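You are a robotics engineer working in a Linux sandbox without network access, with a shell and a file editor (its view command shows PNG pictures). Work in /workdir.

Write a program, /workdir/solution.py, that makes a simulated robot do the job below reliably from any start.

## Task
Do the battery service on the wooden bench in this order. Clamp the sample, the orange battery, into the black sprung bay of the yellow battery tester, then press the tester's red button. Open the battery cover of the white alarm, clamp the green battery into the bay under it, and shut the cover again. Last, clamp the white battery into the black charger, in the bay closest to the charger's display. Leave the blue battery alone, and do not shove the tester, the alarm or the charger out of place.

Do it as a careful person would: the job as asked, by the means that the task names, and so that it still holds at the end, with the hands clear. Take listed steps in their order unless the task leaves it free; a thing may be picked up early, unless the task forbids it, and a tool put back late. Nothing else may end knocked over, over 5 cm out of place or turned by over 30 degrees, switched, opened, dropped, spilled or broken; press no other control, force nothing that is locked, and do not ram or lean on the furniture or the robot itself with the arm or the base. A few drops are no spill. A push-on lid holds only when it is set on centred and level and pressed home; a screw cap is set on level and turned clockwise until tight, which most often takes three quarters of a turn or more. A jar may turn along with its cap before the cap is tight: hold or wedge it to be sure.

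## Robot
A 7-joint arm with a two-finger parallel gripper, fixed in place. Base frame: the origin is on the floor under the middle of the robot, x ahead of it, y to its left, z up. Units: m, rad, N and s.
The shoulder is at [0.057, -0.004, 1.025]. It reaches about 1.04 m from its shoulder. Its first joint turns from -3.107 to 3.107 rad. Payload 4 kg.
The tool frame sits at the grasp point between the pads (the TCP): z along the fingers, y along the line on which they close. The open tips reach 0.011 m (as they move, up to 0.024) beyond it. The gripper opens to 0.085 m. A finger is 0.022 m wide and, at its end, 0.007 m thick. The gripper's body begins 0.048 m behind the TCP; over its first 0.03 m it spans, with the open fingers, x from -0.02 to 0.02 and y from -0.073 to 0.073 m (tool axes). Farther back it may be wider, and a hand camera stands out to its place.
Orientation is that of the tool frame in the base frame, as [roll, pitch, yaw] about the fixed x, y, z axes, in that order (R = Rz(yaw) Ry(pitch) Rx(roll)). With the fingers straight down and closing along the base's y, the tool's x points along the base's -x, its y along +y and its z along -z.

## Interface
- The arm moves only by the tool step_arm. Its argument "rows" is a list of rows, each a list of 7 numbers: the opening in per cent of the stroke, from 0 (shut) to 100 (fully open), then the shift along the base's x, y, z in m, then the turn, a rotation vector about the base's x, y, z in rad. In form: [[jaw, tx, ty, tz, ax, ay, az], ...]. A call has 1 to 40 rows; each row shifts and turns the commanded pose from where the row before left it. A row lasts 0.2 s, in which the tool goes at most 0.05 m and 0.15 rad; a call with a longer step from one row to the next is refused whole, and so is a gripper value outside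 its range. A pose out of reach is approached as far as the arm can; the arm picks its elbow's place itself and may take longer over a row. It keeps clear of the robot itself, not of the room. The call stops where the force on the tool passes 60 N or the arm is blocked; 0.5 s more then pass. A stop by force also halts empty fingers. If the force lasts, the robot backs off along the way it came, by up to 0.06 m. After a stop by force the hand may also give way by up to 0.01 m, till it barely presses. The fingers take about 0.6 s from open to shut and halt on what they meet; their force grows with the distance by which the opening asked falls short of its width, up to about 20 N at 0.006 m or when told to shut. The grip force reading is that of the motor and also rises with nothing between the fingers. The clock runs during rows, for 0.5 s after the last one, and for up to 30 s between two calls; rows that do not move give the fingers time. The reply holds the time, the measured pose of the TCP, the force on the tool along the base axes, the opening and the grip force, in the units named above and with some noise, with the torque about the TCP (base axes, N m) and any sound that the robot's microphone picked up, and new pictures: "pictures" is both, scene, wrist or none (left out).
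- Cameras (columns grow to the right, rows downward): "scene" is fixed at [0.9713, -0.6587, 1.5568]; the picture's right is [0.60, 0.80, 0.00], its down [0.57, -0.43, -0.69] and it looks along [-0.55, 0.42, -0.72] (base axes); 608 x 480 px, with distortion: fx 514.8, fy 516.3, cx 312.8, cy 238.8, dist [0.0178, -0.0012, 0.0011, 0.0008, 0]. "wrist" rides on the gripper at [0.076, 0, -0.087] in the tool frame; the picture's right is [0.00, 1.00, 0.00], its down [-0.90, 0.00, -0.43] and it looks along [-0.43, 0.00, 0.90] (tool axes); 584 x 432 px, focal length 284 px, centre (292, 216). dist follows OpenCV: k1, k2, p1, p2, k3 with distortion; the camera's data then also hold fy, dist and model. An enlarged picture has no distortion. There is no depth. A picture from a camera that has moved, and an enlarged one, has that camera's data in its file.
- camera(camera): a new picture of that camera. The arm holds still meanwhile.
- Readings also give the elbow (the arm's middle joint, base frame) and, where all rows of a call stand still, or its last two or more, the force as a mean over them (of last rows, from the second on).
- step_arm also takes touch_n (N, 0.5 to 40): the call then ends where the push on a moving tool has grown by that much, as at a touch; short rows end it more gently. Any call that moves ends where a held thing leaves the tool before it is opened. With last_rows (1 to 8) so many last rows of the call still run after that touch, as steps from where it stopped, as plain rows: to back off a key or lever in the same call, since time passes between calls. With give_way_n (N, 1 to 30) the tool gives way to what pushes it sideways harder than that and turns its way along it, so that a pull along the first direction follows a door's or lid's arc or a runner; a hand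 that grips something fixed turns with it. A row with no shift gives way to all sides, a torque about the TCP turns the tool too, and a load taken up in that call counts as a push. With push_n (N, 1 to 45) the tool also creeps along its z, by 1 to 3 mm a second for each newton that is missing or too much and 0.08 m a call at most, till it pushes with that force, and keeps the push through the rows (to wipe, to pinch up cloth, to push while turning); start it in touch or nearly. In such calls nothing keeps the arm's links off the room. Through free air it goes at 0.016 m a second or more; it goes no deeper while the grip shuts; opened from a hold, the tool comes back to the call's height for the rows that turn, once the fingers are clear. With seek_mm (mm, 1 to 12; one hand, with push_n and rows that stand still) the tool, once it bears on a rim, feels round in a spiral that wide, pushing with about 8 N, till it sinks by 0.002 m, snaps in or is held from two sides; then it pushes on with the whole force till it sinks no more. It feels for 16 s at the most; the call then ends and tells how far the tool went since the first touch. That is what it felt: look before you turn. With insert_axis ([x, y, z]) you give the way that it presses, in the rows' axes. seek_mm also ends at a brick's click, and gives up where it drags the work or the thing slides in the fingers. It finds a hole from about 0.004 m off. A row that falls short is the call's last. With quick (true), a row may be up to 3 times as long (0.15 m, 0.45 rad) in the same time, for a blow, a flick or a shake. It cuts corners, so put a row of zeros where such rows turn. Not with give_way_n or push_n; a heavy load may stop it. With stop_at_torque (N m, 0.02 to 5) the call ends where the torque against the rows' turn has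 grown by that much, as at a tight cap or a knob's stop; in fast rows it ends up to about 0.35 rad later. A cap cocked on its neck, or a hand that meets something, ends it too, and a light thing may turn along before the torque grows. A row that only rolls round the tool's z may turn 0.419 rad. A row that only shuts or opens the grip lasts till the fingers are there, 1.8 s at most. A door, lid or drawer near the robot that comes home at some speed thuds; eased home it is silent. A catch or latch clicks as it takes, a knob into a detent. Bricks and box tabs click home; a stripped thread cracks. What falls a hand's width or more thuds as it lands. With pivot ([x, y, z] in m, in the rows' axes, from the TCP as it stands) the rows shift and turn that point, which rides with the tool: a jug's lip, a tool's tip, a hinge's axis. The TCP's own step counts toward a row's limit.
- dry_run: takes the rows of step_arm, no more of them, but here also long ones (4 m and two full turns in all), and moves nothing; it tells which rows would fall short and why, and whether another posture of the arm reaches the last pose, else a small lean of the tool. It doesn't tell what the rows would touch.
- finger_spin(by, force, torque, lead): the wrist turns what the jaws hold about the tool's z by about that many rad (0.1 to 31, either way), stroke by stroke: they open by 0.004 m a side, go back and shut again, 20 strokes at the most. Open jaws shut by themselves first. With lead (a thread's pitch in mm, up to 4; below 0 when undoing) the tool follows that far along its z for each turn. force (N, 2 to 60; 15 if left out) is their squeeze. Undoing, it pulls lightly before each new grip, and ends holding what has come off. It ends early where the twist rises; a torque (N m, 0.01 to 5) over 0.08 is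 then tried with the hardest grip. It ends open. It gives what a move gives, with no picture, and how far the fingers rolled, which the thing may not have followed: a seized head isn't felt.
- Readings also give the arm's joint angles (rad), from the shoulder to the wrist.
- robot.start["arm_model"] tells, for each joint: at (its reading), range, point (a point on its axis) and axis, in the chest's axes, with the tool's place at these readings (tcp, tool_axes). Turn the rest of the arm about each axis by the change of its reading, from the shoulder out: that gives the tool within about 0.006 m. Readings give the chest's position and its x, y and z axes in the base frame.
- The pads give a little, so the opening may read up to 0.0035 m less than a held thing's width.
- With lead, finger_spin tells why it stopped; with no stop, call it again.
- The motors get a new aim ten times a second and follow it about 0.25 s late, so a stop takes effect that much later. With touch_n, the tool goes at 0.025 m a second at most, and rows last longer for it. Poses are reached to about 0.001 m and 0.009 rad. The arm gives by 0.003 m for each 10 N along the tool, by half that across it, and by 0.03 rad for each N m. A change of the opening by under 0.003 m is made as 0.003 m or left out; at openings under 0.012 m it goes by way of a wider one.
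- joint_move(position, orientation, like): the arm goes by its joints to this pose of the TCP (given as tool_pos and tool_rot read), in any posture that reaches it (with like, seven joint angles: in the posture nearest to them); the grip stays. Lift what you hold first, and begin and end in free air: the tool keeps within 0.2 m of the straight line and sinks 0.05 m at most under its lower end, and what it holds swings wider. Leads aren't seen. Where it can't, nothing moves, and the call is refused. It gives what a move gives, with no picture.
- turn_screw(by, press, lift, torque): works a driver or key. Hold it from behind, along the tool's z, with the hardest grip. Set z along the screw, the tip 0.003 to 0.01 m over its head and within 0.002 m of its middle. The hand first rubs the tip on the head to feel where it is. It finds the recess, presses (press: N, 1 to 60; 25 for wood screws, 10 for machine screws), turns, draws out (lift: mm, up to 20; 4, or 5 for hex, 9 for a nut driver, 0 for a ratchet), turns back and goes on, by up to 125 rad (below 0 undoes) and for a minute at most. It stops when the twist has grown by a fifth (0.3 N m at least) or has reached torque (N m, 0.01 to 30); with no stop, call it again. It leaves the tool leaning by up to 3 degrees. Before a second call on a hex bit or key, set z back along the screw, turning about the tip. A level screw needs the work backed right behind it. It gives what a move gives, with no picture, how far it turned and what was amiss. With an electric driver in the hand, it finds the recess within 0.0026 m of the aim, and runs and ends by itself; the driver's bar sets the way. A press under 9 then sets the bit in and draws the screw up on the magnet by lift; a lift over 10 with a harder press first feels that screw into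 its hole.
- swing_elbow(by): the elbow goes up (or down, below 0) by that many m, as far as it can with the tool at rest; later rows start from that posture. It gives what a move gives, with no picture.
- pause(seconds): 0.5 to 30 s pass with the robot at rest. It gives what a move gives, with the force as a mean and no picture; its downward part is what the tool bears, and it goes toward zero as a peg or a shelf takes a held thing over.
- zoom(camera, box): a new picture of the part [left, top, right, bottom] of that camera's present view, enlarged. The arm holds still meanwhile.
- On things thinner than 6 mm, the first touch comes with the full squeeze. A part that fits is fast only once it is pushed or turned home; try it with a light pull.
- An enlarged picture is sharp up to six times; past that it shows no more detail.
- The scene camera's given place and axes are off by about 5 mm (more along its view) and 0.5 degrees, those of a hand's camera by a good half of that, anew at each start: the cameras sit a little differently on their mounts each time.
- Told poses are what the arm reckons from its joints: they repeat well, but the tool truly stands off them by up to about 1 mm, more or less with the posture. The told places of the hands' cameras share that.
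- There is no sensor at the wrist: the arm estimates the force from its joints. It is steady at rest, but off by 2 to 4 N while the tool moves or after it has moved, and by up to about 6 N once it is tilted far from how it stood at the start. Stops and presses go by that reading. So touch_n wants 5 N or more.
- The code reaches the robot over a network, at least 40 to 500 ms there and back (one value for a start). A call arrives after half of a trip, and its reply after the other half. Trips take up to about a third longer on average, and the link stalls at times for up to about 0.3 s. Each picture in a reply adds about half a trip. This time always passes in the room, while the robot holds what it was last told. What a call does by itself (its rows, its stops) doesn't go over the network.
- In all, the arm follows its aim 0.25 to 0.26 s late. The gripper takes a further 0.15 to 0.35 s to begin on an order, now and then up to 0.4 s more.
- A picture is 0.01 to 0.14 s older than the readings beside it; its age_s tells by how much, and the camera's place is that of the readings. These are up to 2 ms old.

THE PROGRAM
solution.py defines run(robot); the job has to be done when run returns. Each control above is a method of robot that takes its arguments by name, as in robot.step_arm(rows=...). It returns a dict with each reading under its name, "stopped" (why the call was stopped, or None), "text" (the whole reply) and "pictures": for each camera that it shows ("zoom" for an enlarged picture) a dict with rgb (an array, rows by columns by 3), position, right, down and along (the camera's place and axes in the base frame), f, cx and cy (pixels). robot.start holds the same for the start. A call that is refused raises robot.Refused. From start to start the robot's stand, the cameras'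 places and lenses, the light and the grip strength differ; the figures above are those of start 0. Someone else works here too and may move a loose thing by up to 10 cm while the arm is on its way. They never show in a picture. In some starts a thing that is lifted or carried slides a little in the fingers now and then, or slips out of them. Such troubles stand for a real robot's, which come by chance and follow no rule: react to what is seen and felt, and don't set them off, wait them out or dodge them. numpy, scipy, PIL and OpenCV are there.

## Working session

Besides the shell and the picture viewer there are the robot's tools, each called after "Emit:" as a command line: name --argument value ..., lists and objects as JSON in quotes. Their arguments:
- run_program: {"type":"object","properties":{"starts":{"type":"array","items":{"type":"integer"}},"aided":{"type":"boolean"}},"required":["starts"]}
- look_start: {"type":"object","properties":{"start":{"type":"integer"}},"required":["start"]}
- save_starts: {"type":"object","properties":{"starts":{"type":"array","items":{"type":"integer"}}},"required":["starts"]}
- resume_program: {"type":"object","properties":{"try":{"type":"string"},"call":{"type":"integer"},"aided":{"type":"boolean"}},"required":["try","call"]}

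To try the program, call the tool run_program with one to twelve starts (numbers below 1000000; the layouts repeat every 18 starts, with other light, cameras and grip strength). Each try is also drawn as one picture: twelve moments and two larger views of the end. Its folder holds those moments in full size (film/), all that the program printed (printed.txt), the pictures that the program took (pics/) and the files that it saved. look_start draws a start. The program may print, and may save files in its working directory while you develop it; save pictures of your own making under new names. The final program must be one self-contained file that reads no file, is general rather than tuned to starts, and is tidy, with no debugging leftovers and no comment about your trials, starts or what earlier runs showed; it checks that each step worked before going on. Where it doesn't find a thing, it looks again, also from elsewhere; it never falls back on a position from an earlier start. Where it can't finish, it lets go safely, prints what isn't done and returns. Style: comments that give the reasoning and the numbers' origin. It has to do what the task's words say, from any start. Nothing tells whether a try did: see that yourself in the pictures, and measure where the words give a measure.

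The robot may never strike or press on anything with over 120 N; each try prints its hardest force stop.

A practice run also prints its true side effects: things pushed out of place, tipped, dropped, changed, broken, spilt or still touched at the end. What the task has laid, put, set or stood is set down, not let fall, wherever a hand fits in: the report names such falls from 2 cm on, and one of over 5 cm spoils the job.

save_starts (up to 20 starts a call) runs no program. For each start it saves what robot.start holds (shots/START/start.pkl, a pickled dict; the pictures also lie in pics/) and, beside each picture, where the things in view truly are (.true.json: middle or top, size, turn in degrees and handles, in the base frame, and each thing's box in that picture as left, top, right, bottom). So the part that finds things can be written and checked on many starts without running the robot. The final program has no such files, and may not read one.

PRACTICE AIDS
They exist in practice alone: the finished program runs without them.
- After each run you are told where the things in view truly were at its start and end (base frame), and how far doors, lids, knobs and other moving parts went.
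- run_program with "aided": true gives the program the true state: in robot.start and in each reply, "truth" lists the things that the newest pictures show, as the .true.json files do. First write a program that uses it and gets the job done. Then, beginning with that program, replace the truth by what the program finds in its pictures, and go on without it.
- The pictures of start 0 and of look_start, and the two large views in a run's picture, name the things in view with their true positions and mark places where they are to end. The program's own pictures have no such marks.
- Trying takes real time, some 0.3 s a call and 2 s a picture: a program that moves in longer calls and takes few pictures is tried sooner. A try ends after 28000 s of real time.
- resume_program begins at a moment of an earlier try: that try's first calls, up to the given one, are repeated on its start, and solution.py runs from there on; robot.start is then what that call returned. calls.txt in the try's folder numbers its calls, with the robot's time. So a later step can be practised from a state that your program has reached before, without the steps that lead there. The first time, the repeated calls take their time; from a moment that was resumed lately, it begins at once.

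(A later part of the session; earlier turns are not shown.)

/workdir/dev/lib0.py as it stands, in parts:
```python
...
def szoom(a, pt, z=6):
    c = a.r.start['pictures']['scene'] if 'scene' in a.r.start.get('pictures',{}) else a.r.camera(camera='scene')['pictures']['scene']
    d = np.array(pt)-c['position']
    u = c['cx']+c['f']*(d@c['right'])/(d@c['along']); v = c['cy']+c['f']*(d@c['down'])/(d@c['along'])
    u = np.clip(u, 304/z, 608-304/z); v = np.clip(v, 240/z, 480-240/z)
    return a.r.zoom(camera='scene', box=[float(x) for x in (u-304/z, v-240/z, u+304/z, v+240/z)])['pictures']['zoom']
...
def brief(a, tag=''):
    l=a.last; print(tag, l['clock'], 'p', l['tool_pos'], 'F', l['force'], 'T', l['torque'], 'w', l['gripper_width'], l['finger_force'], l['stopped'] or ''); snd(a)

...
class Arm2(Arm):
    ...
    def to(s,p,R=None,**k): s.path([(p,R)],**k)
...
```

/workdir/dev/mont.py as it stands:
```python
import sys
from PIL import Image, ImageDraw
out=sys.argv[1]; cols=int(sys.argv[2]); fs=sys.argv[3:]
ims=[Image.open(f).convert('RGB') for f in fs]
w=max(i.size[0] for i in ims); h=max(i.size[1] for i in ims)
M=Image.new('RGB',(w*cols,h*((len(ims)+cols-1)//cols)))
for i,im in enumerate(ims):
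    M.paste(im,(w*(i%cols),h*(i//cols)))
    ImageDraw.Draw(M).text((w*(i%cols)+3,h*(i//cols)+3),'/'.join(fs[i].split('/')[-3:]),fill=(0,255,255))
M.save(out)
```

View /tmp/a.png

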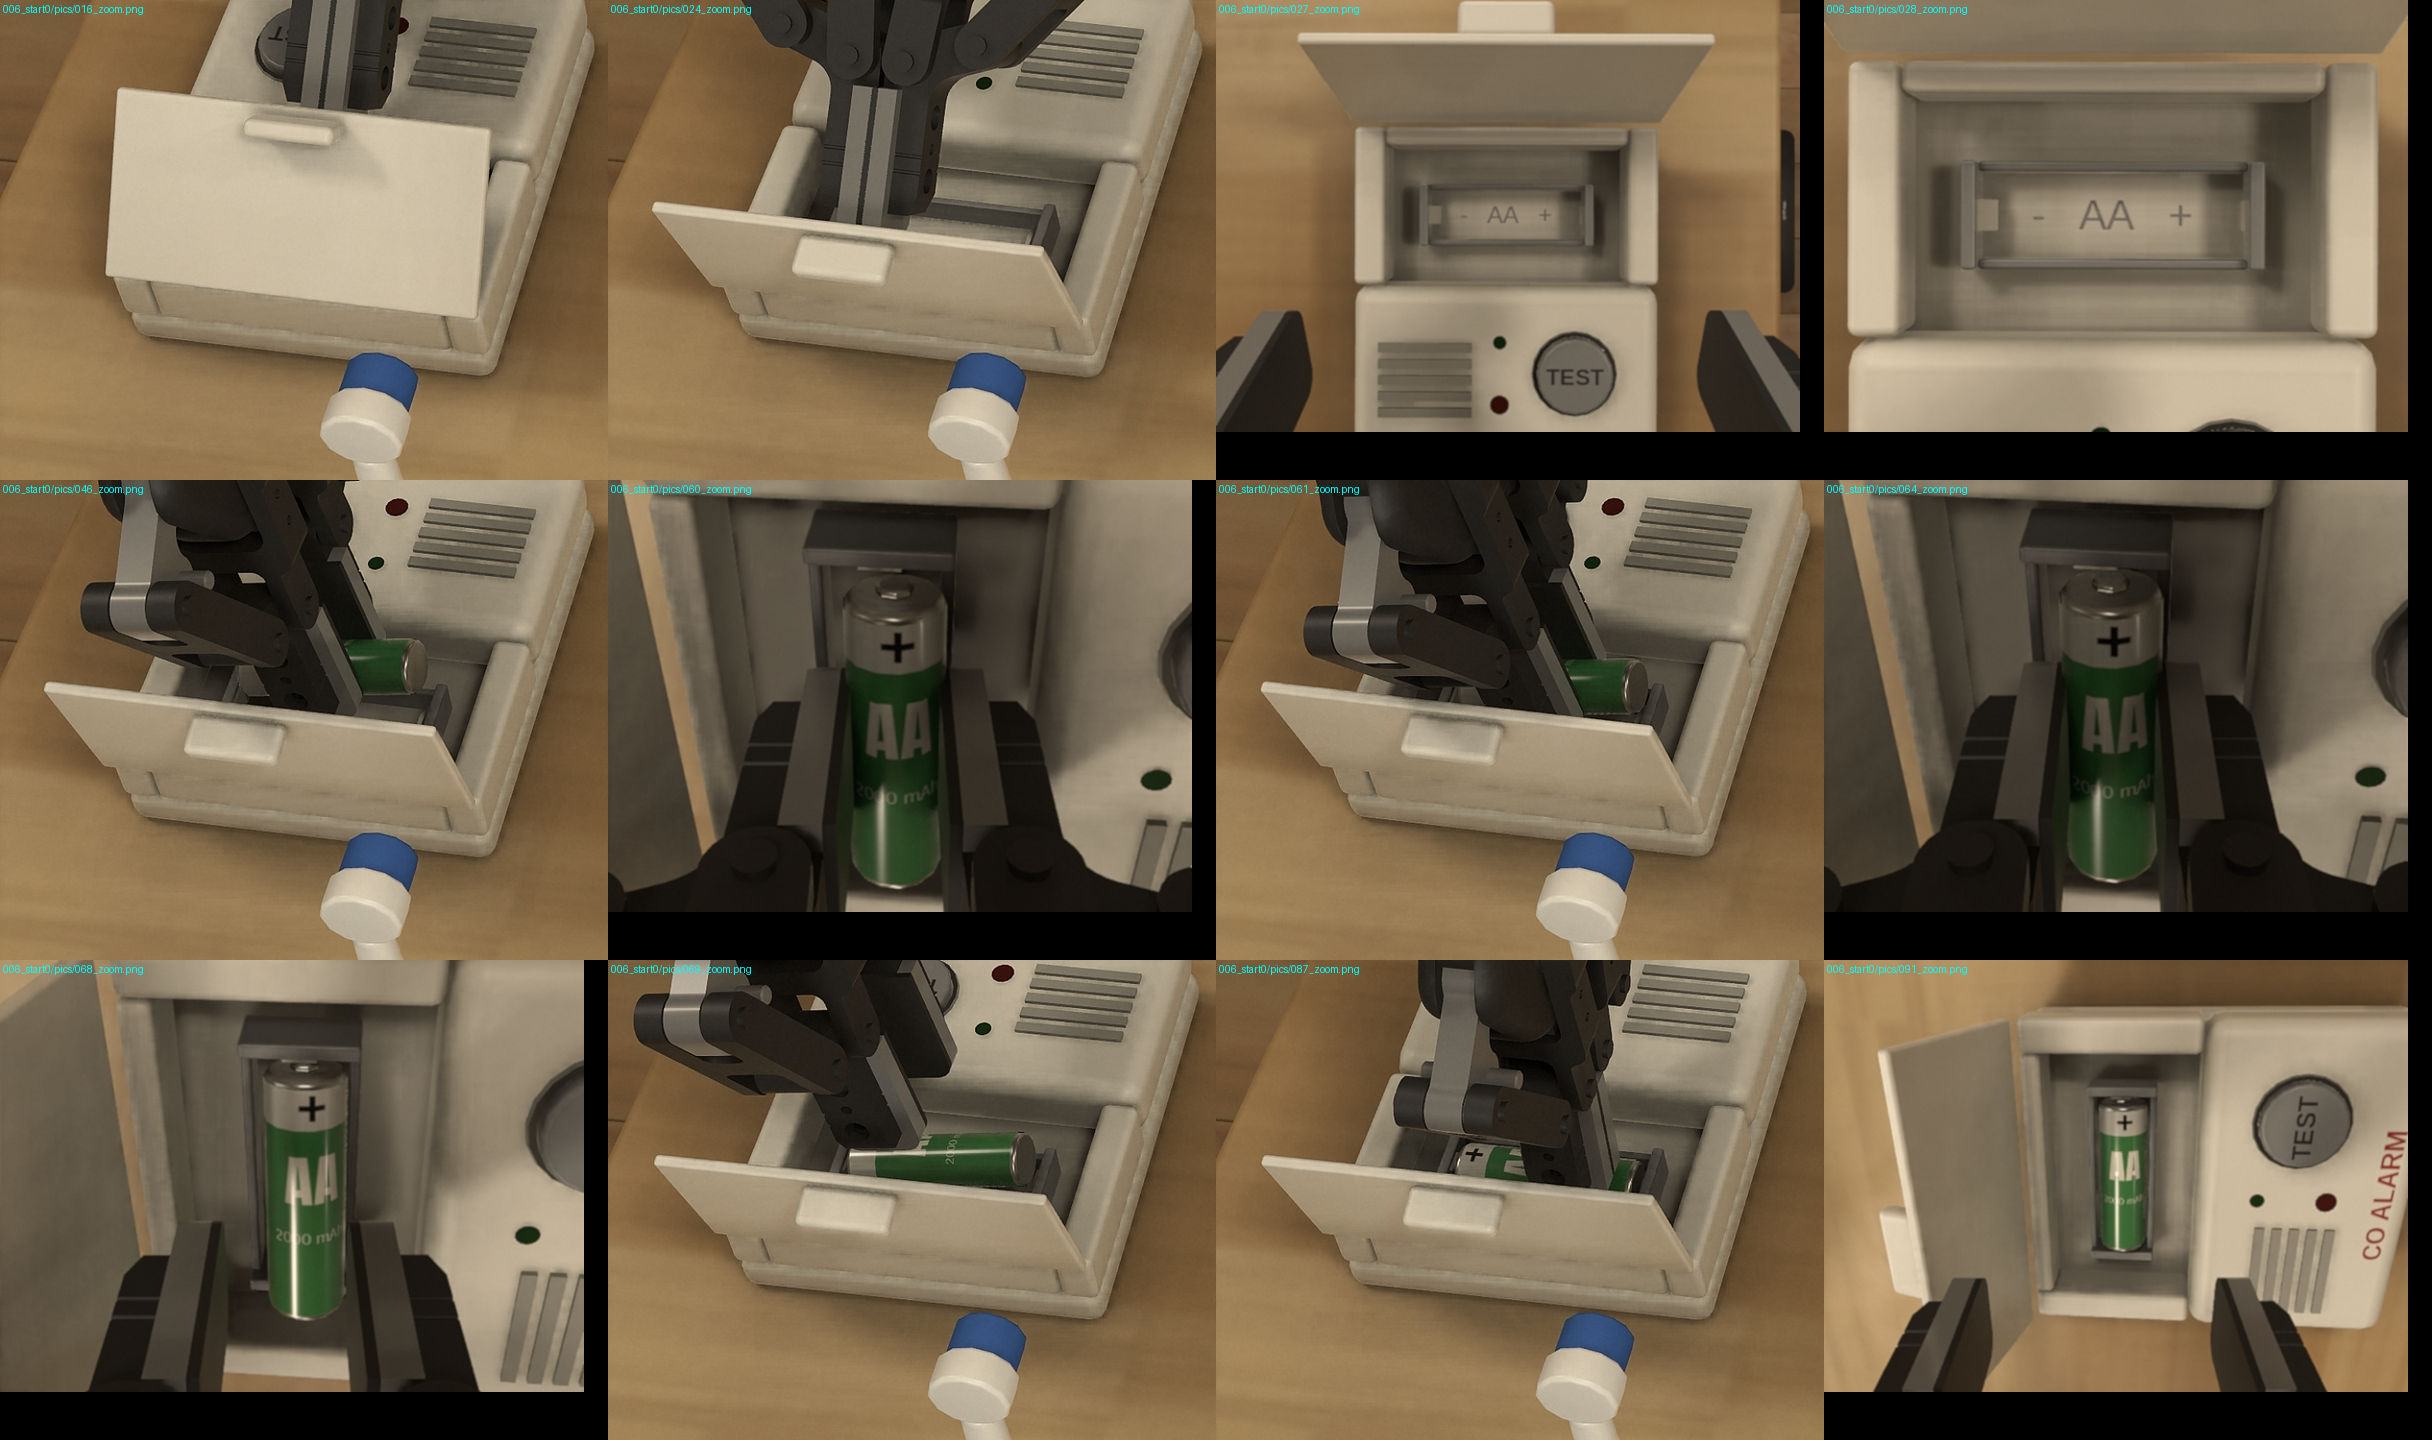

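View /tmp/b.png

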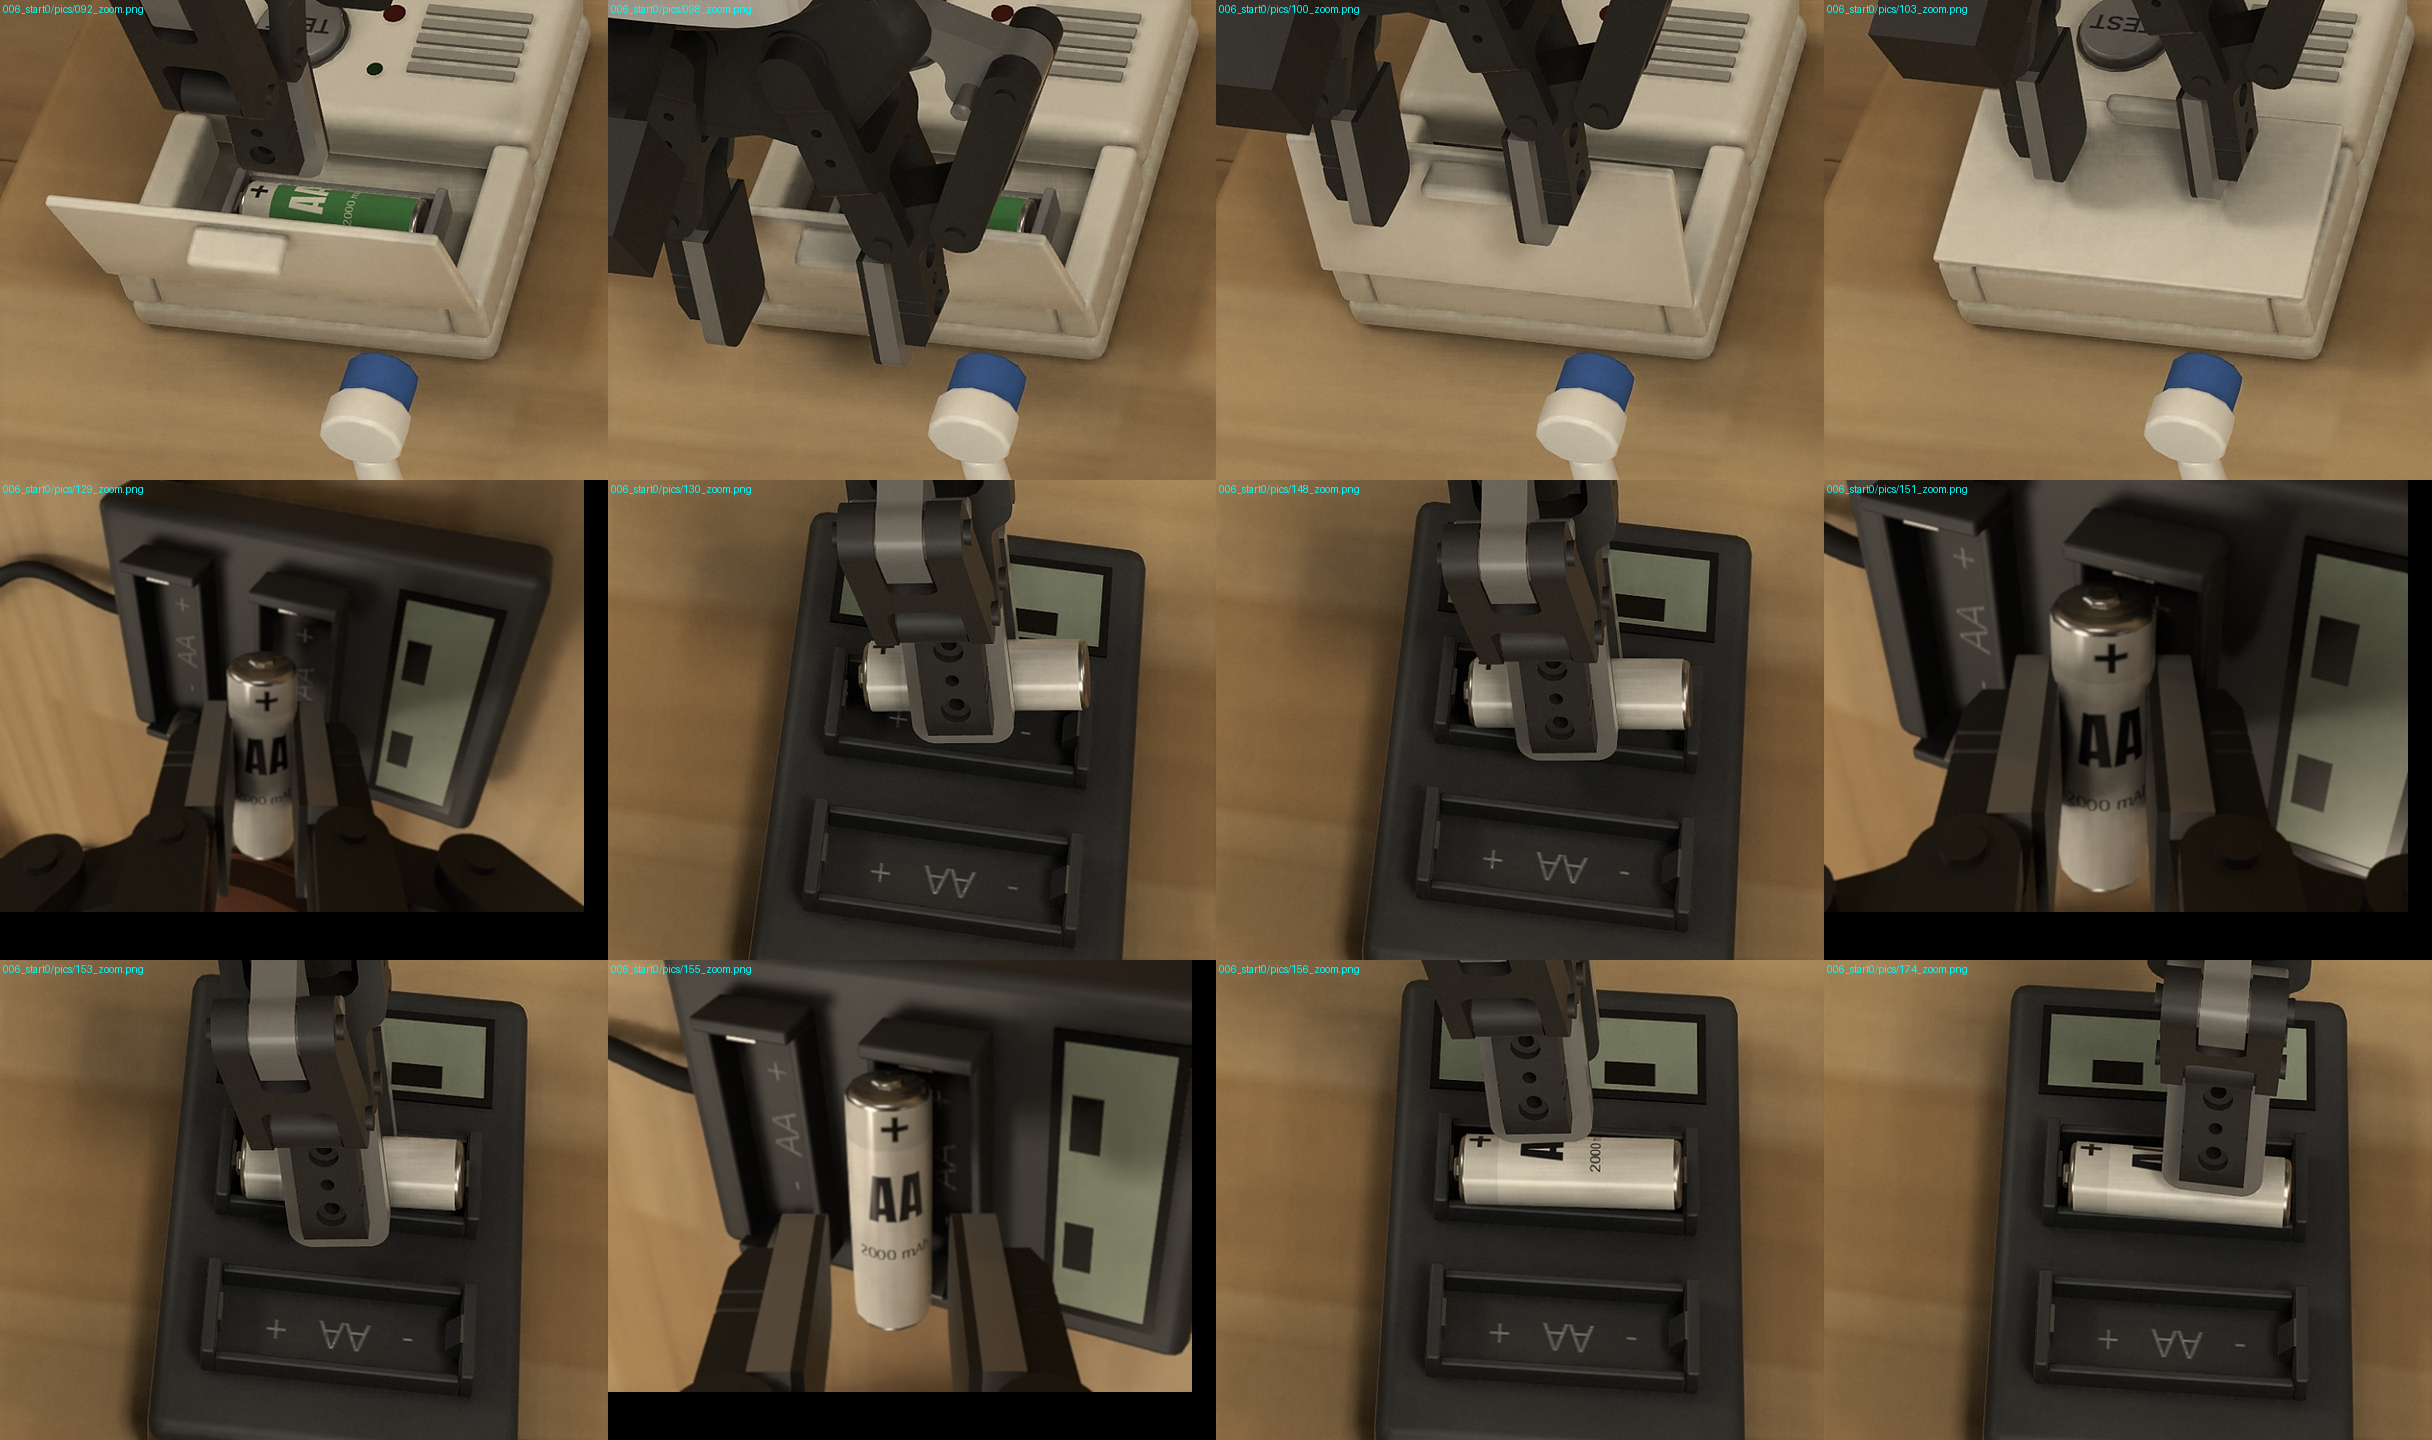

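```bash
cd /workdir; grep TEXT runs/006_start0/printed.txt | grep -v "mean force" ; awk '$2>92 && $2<103' runs/006_start0/calls.txt; cat dev/lib0.py > solution.py; cat >> solution.py <<'EOF'

def run(robot):
    a = Arm2(robot); a.jaw=42
    bay=np.array([0.454,-0.520,0.862])
    def tr():
        r=robot.camera(camera='scene'); print([t['now'] for t in r['truth'] if t['name']=='alarm battery cover'])
    brief(a); tr()
    for i in range(16):
        a.to(a.cp-[0,0,0.0015]); brief(a); tr()
        if a.last['force'][2]>25: break
    szoom(a,bay)
    for i in range(8):
        a.to(a.cp+[0,0,0.004]); brief(a); tr()
    szoom(a,bay)
EOF
```

```text
87 92.8 s step_arm
88 92.9 s zoom
89 93.7 s step_arm
90 94.5 s step_arm
91 95.3 s step_arm
92 96.1 s step_arm
93 96.9 s step_arm
94 97.6 s step_arm
95 98.4 s step_arm
96 99.2 s step_arm
97 100.5 s step_arm
98 100.6 s zoom
99 101.4 s step_arm
```

Emit:
resume_program --try "runs/006_start0" --call 91 --aided true

```text
start 0: the program ran to its end; ended at 120 s after 53 calls; force stops 0; side effects: none; picture: runs/007_start0/film.png
truly, at the start (base frame, m): rechargeable battery middle [0.519, -0.273, 0.857], turned 135.0 degrees; battery tester bay top [0.553, -0.072, 0.866], turned 45.0 degrees; battery tester test button middle [0.598, -0.081, 0.868], slid to -0.0 (shut 0.0, open 0.002); alarm battery cover middle [0.458, -0.522, 0.882], turned to -0.0 degrees (shut 0.0, open 105.0); rechargeable battery middle [0.364, -0.329, 0.857], turned -45.0 degrees; alarm battery bay top [0.457, -0.521, 0.862], turned -135.0 degrees; rechargeable battery middle [0.442, -0.195, 0.857], turned 135.0 degrees; charger front bay top [0.749, -0.446, 0.87], turned -135.0 degrees; battery tester middle [0.567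, -0.087, 0.863], turned 45.0 degrees; blusher brush middle [0.714, -0.134, 0.863], turned 50.0 degrees; rechargeable battery middle [0.35, -0.244, 0.857], turned 135.0 degrees
truly, at the end (base frame, m): rechargeable battery middle [0.519, -0.273, 0.857], turned 135.0 degrees; battery tester bay top [0.553, -0.072, 0.866], turned 45.0 degrees; battery tester test button middle [0.598, -0.081, 0.868], slid to -0.0 (shut 0.0, open 0.002); alarm battery cover middle [0.456, -0.522, 0.882], turned to -0.0 degrees (shut 0.0, open 105.0); alarm battery bay top [0.454, -0.52, 0.862], turned -134.0 degrees; rechargeable battery middle [0.442, -0.195, 0.857], turned 135.0 degrees; charger front bay top [0.749, -0.446, 0.87], turned -135.0 degrees; alarm test button middle [0.402, -0.501, 0.884], slid to -0.0 (shut 0.0, open 0.002); carbon monoxide alarm middle [0.434, -0.501, 0.866], turned -134.0 degrees; dental retainer middle [0.55, -0.649, 0.855], turned -135.0 degrees; electric toothbrush middle [0.657, -0.58, 0.937], turned -135.0 degrees; toothbrush charger middle [0.657, -0.58, 0.866], turned -135.0 degrees; toothbrush head middle [0.656, -0.578, 1.05], turned -135.0 degrees; water jug middle [0.636, -0.728, 0.922], turned 145.0 degrees; rechargeable battery middle [0.35, -0.244, 0.857], turned 135.0 degrees; battery charger middle [0.753, -0.449, 0.865], turned -135.0 degrees
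truly, parts that move: battery tester test button slides from 0 (shut) to 2 (open) mm: -0 at the start, -0 to -0 on the way, -0 at the end; alarm battery cover turns from 0 (shut) to 105 (open) degrees: -0 at the start, -0 to 105 on the way, -0 at the end; alarm test button slides from 0 (shut) to 2 (open) mm: -0 at the start, -0 to -0 on the way, -0 at the end
8] w 0.036 0.3 
[3.6]
 101.7 p [0.4513, -0.5175, 0.9091] F [-1.4, 3.8, 11.7] T [0.01, 0.21, 0.08] w 0.0365 0.8 
[3.4]
 102.6 p [0.4514, -0.5178, 0.9089] F [-1.3, 4.3, 13.0] T [0.06, 0.29, 0.05] w 0.0365 1.6 
[3.3]
 103.5 p [0.4515, -0.518, 0.9083] F [-0.6, 3.9, 14.5] T [-0.02, 0.28, 0.06] w 0.0367 2.3 
[3.0]
 104.4 p [0.4519, -0.518, 0.9063] F [-0.7, 2.4, 12.7] T [-0.06, 0.33, 0.29] w 0.0367 2.1 
     TEXT ['heard: click']
[-0.0]
 105.3 p [0.4519, -0.5181, 0.9063] F [-1.1, 3.0, 13.9] T [-0.02, 0.26, 0.33] w 0.0367 1.8 
[-0.0]
 106.2 p [0.4519, -0.5182, 0.9061] F [-1.4, 3.7, 16.5] T [0.04, 0.29, 0.31] w 0.0372 2.8 
[-0.0]
 107.1 p [0.4519, -0.5183, 0.9061] F [-1.8, 4.2, 17.9] T [0.05, 0.29, 0.32] w 0.0375 3.3 
[-0.0]
 108.0 p [0.452, -0.5183, 0.906] F [-2.3, 5.1, 20.2] T [0.02, 0.33, 0.3] w 0.038 3.7 
[-0.0]
 108.9 p [0.452, -0.5185, 0.9059] F [-2.5, 5.3, 21.5] T [0.09, 0.32, 0.34] w 0.0385 3.9 
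[-0.0]
 110.4 p [0.4528, -0.5188, 0.9066] F [-0.9, 4.3, 21.9] T [0.15, 0.3, 0.12] w 0.0333 0.1 
[-0.0]
 112.5 p [0.4532, -0.5188, 0.9056] F [1.0, 3.1, 16.8] T [-0.05, 0.04, 0.04] w 0.0387 3.2 
[-0.0]
 114.0 p [0.453, -0.5191, 0.9058] F [0.0, 2.5, 13.8] T [-0.08, -0.02, -0.04] w 0.0375 2.0 
[-0.0]
 114.9 p [0.4529, -0.519, 0.9061] F [2.0, 0.5, 9.3] T [-0.16, -0.1, -0.06] w 0.0367 1.0 
[-0.0]
 115.8 p [0.4523, -0.5187, 0.9062] F [0.8, 0.6, 4.4] T [0.01, -0.1, 0.06] w 0.036 0.1 
[-0.0]
STOP clock: 116.9
tool_pos: [0.4513, -0.5177, 0.907]
tool_rot: [3.14, -0.174, -0.78]
force: [0.2, 0.4, 1.0]
torque: [0.01, -0.02, 0.24]
gripper_width: 0.0355
finger_force: 0.5
joint angles: [-0.819, 0.799, 0.248, 1.133, -0.241, 1.065, 0.298]
elbow: [0.2622, -0.225, 1.317]
joints allow a turn about the tool's z of: [3.665, -3.316]
chest position: [0.0001, -0.0, 1.025]
chest axes: [[1.0, 0.0, 0.0], [0.0, 1.0, 0.0], [0.0, 0.0, 1.0]]
stopped in row 1: the held thing left the tool; the commanded pose is now the measured one
 116.9 p [0.4513, -0.5177, 0.907] F [0.2, 0.4, 1.0] T [0.01, -0.02, 0.24] w 0.0355 0.5 stopped in row 1: the held thing left the tool; the commanded pose is now the measured one
     TEXT ['stopped in row 1: the held thing left the tool; the commanded pose is now the measured one']
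[-0.0]
 117.8 p [0.451, -0.5171, 0.9111] F [1.0, 1.0, -0.7] T [-0.02, 0.3, 0.07] w 0.0352 0.0 
[-0.0]
 118.7 p [0.4511, -0.5175, 0.915] F [0.2, 0.2, -1.0] T [0.08, 0.3, 0.07] w 0.0352 0.0 
[-0.0]
 119.7 p [0.4511, -0.5175, 0.9193] F [-1.4, 0.9, -1.2] T [-0.28, -0.06, -0.04] w 0.0352 0.1 
[-0.0]
```

```bash
cd /workdir; head -18 runs/007_start0/printed.txt
```

```text
 95.3 p [0.4511, -0.5173, 0.9106] F [1.0, 0.5, 0.1] T [-0.05, 0.12, 0.05] w 0.0355 0.0 
[4.9]
 96.2 p [0.451, -0.5173, 0.9103] F [0.9, 0.8, 1.2] T [-0.04, 0.11, 0.07] w 0.0355 0.2 
[4.7]
 97.1 p [0.4509, -0.5173, 0.9098] F [0.3, 1.7, 4.1] T [0.0, 0.14, 0.09] w 0.0355 0.3 
[4.3]
 98.0 p [0.4509, -0.5173, 0.9097] F [-0.1, 2.2, 5.5] T [0.0, 0.15, 0.06] w 0.0355 0.4 
[4.1]
 98.9 p [0.4509, -0.5173, 0.9095] F [-0.4, 2.6, 6.9] T [0.02, 0.16, 0.07] w 0.0355 0.1 
[4.0]
 99.8 p [0.451, -0.5174, 0.9094] F [-0.7, 2.9, 8.1] T [0.05, 0.17, 0.06] w 0.0355 0.2 
[3.8]
 100.7 p [0.4511, -0.5173, 0.9093] F [-1.0, 3.5, 10.3] T [0.08, 0.19, 0.08] w 0.036 0.3 
[3.6]
 101.7 p [0.4513, -0.5175, 0.9091] F [-1.4, 3.8, 11.7] T [0.01, 0.21, 0.08] w 0.0365 0.8 
[3.4]
 102.6 p [0.4514, -0.5178, 0.9089] F [-1.3, 4.3, 13.0] T [0.06, 0.29, 0.05] w 0.0365 1.6 
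[3.3]
```

```bash
cd /workdir; for s in $(seq 0 17); do python3 -c "
import json;d=json.load(open('shots/$s/pics/000_scene.json'));print(d.get('dist'),d.get('model'),d['f'],d.get('fy'),d['cx'],d['cy'], json.load(open('shots/$s/pics/000_wrist.json')).keys())"; done | cut -c1-200; cat runs/003_start1/pics/005_zoom.json; echo; cat runs/006_start0/pics/129_zoom.json; python3 dev/mont.py /tmp/a.png 4 $(for s in 2 3 5 6 8 9 10 11 13 14 16 17; do echo shots/$s/pics/000_wrist.png; done)
```

```text
[0.0178, -0.0012, 0.0011, 0.0008, 0] radial 514.8 516.3 312.8 238.8 dict_keys(['position', 'right', 'down', 'along', 'f', 'cx', 'cy', 'age_s'])
[0.0178, -0.0012, 0.0011, 0.0008, 0] radial 535.6 537.1 312.8 238.8 dict_keys(['position', 'right', 'down', 'along', 'f', 'cx', 'cy', 'age_s'])
[0.0178, -0.0012, 0.0011, 0.0008, 0] radial 546.9 548.5 312.8 238.8 dict_keys(['position', 'right', 'down', 'along', 'f', 'cx', 'cy', 'age_s'])
[0.0178, -0.0012, 0.0011, 0.0008, 0] radial 500.3 501.7 312.8 238.8 dict_keys(['position', 'right', 'down', 'along', 'f', 'cx', 'cy', 'age_s'])
[0.0178, -0.0012, 0.0011, 0.0008, 0] radial 509.9 511.4 312.8 238.8 dict_keys(['position', 'right', 'down', 'along', 'f', 'cx', 'cy', 'age_s'])
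[0.0178, -0.0012, 0.0011, 0.0008, 0] radial 507.7 509.1 312.8 238.8 dict_keys(['position', 'right', 'down', 'along', 'f', 'cx', 'cy', 'age_s'])
[0.0178, -0.0012, 0.0011, 0.0008, 0] radial 496.6 498.0 312.8 238.8 dict_keys(['position', 'right', 'down', 'along', 'f', 'cx', 'cy', 'age_s'])
[0.0178, -0.0012, 0.0011, 0.0008, 0] radial 524.7 526.2 312.8 238.8 dict_keys(['position', 'right', 'down', 'along', 'f', 'cx', 'cy', 'age_s'])
[0.0178, -0.0012, 0.0011, 0.0008, 0] radial 556.6 558.2 312.8 238.8 dict_keys(['position', 'right', 'down', 'along', 'f', 'cx', 'cy', 'age_s'])
[0.0178, -0.0012, 0.0011, 0.0008, 0] radial 528.7 530.2 312.8 238.8 dict_keys(['position', 'right', 'down', 'along', 'f', 'cx', 'cy', 'age_s'])
[0.0178, -0.0012, 0.0011, 0.0008, 0] radial 572.5 574.1 312.8 238.8 dict_keys(['position', 'right', 'down', 'along', 'f', 'cx', 'cy', 'age_s'])
[0.0178, -0.0012, 0.0011, 0.0008, 0] radial 654.2 656.1 312.8 238.8 dict_keys(['position', 'right', 'down', 'along', 'f', 'cx', 'cy', 'age_s'])
[0.0178, -0.0012, 0.0011, 0.0008, 0] radial 501.7 503.2 312.8 238.8 dict_keys(['position', 'right', 'down', 'along', 'f', 'cx', 'cy', 'age_s'])
[0.0178, -0.0012, 0.0011, 0.0008, 0] radial 654.2 656.1 312.8 238.8 dict_keys(['position', 'right', 'down', 'along', 'f', 'cx', 'cy', 'age_s'])
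[0.0178, -0.0012, 0.0011, 0.0008, 0] radial 498.3 499.7 312.8 238.8 dict_keys(['position', 'right', 'down', 'along', 'f', 'cx', 'cy', 'age_s'])
[0.0178, -0.0012, 0.0011, 0.0008, 0] radial 654.2 656.1 312.8 238.8 dict_keys(['position', 'right', 'down', 'along', 'f', 'cx', 'cy', 'age_s'])
[0.0178, -0.0012, 0.0011, 0.0008, 0] radial 491.8 493.2 312.8 238.8 dict_keys(['position', 'right', 'down', 'along', 'f', 'cx', 'cy', 'age_s'])
[0.0178, -0.0012, 0.0011, 0.0008, 0] radial 547.4 549.0 312.8 238.8 dict_keys(['position', 'right', 'down', 'along', 'f', 'cx', 'cy', 'age_s'])
{"position": [0.4484, -0.037, 1.0295], "right": [-0.7078, -0.7064, -0.0002], "down": [-0.7064, 0.7078, 0.0035], "along": [-0.0023, 0.0025, -1.0], "f": 994.8, "cx": 292.0, "cy": 216.0, "age_s": 0.05}
{"position": [0.6597, -0.4851, 0.9773], "right": [-0.6501, 0.6432, -0.4046], "down": [0.4064, 0.7443, 0.53], "along": [0.642, 0.1801, -0.7452], "f": 568.3, "cx": 266.4, "cy": 158.8, "age_s": 0.032}
```

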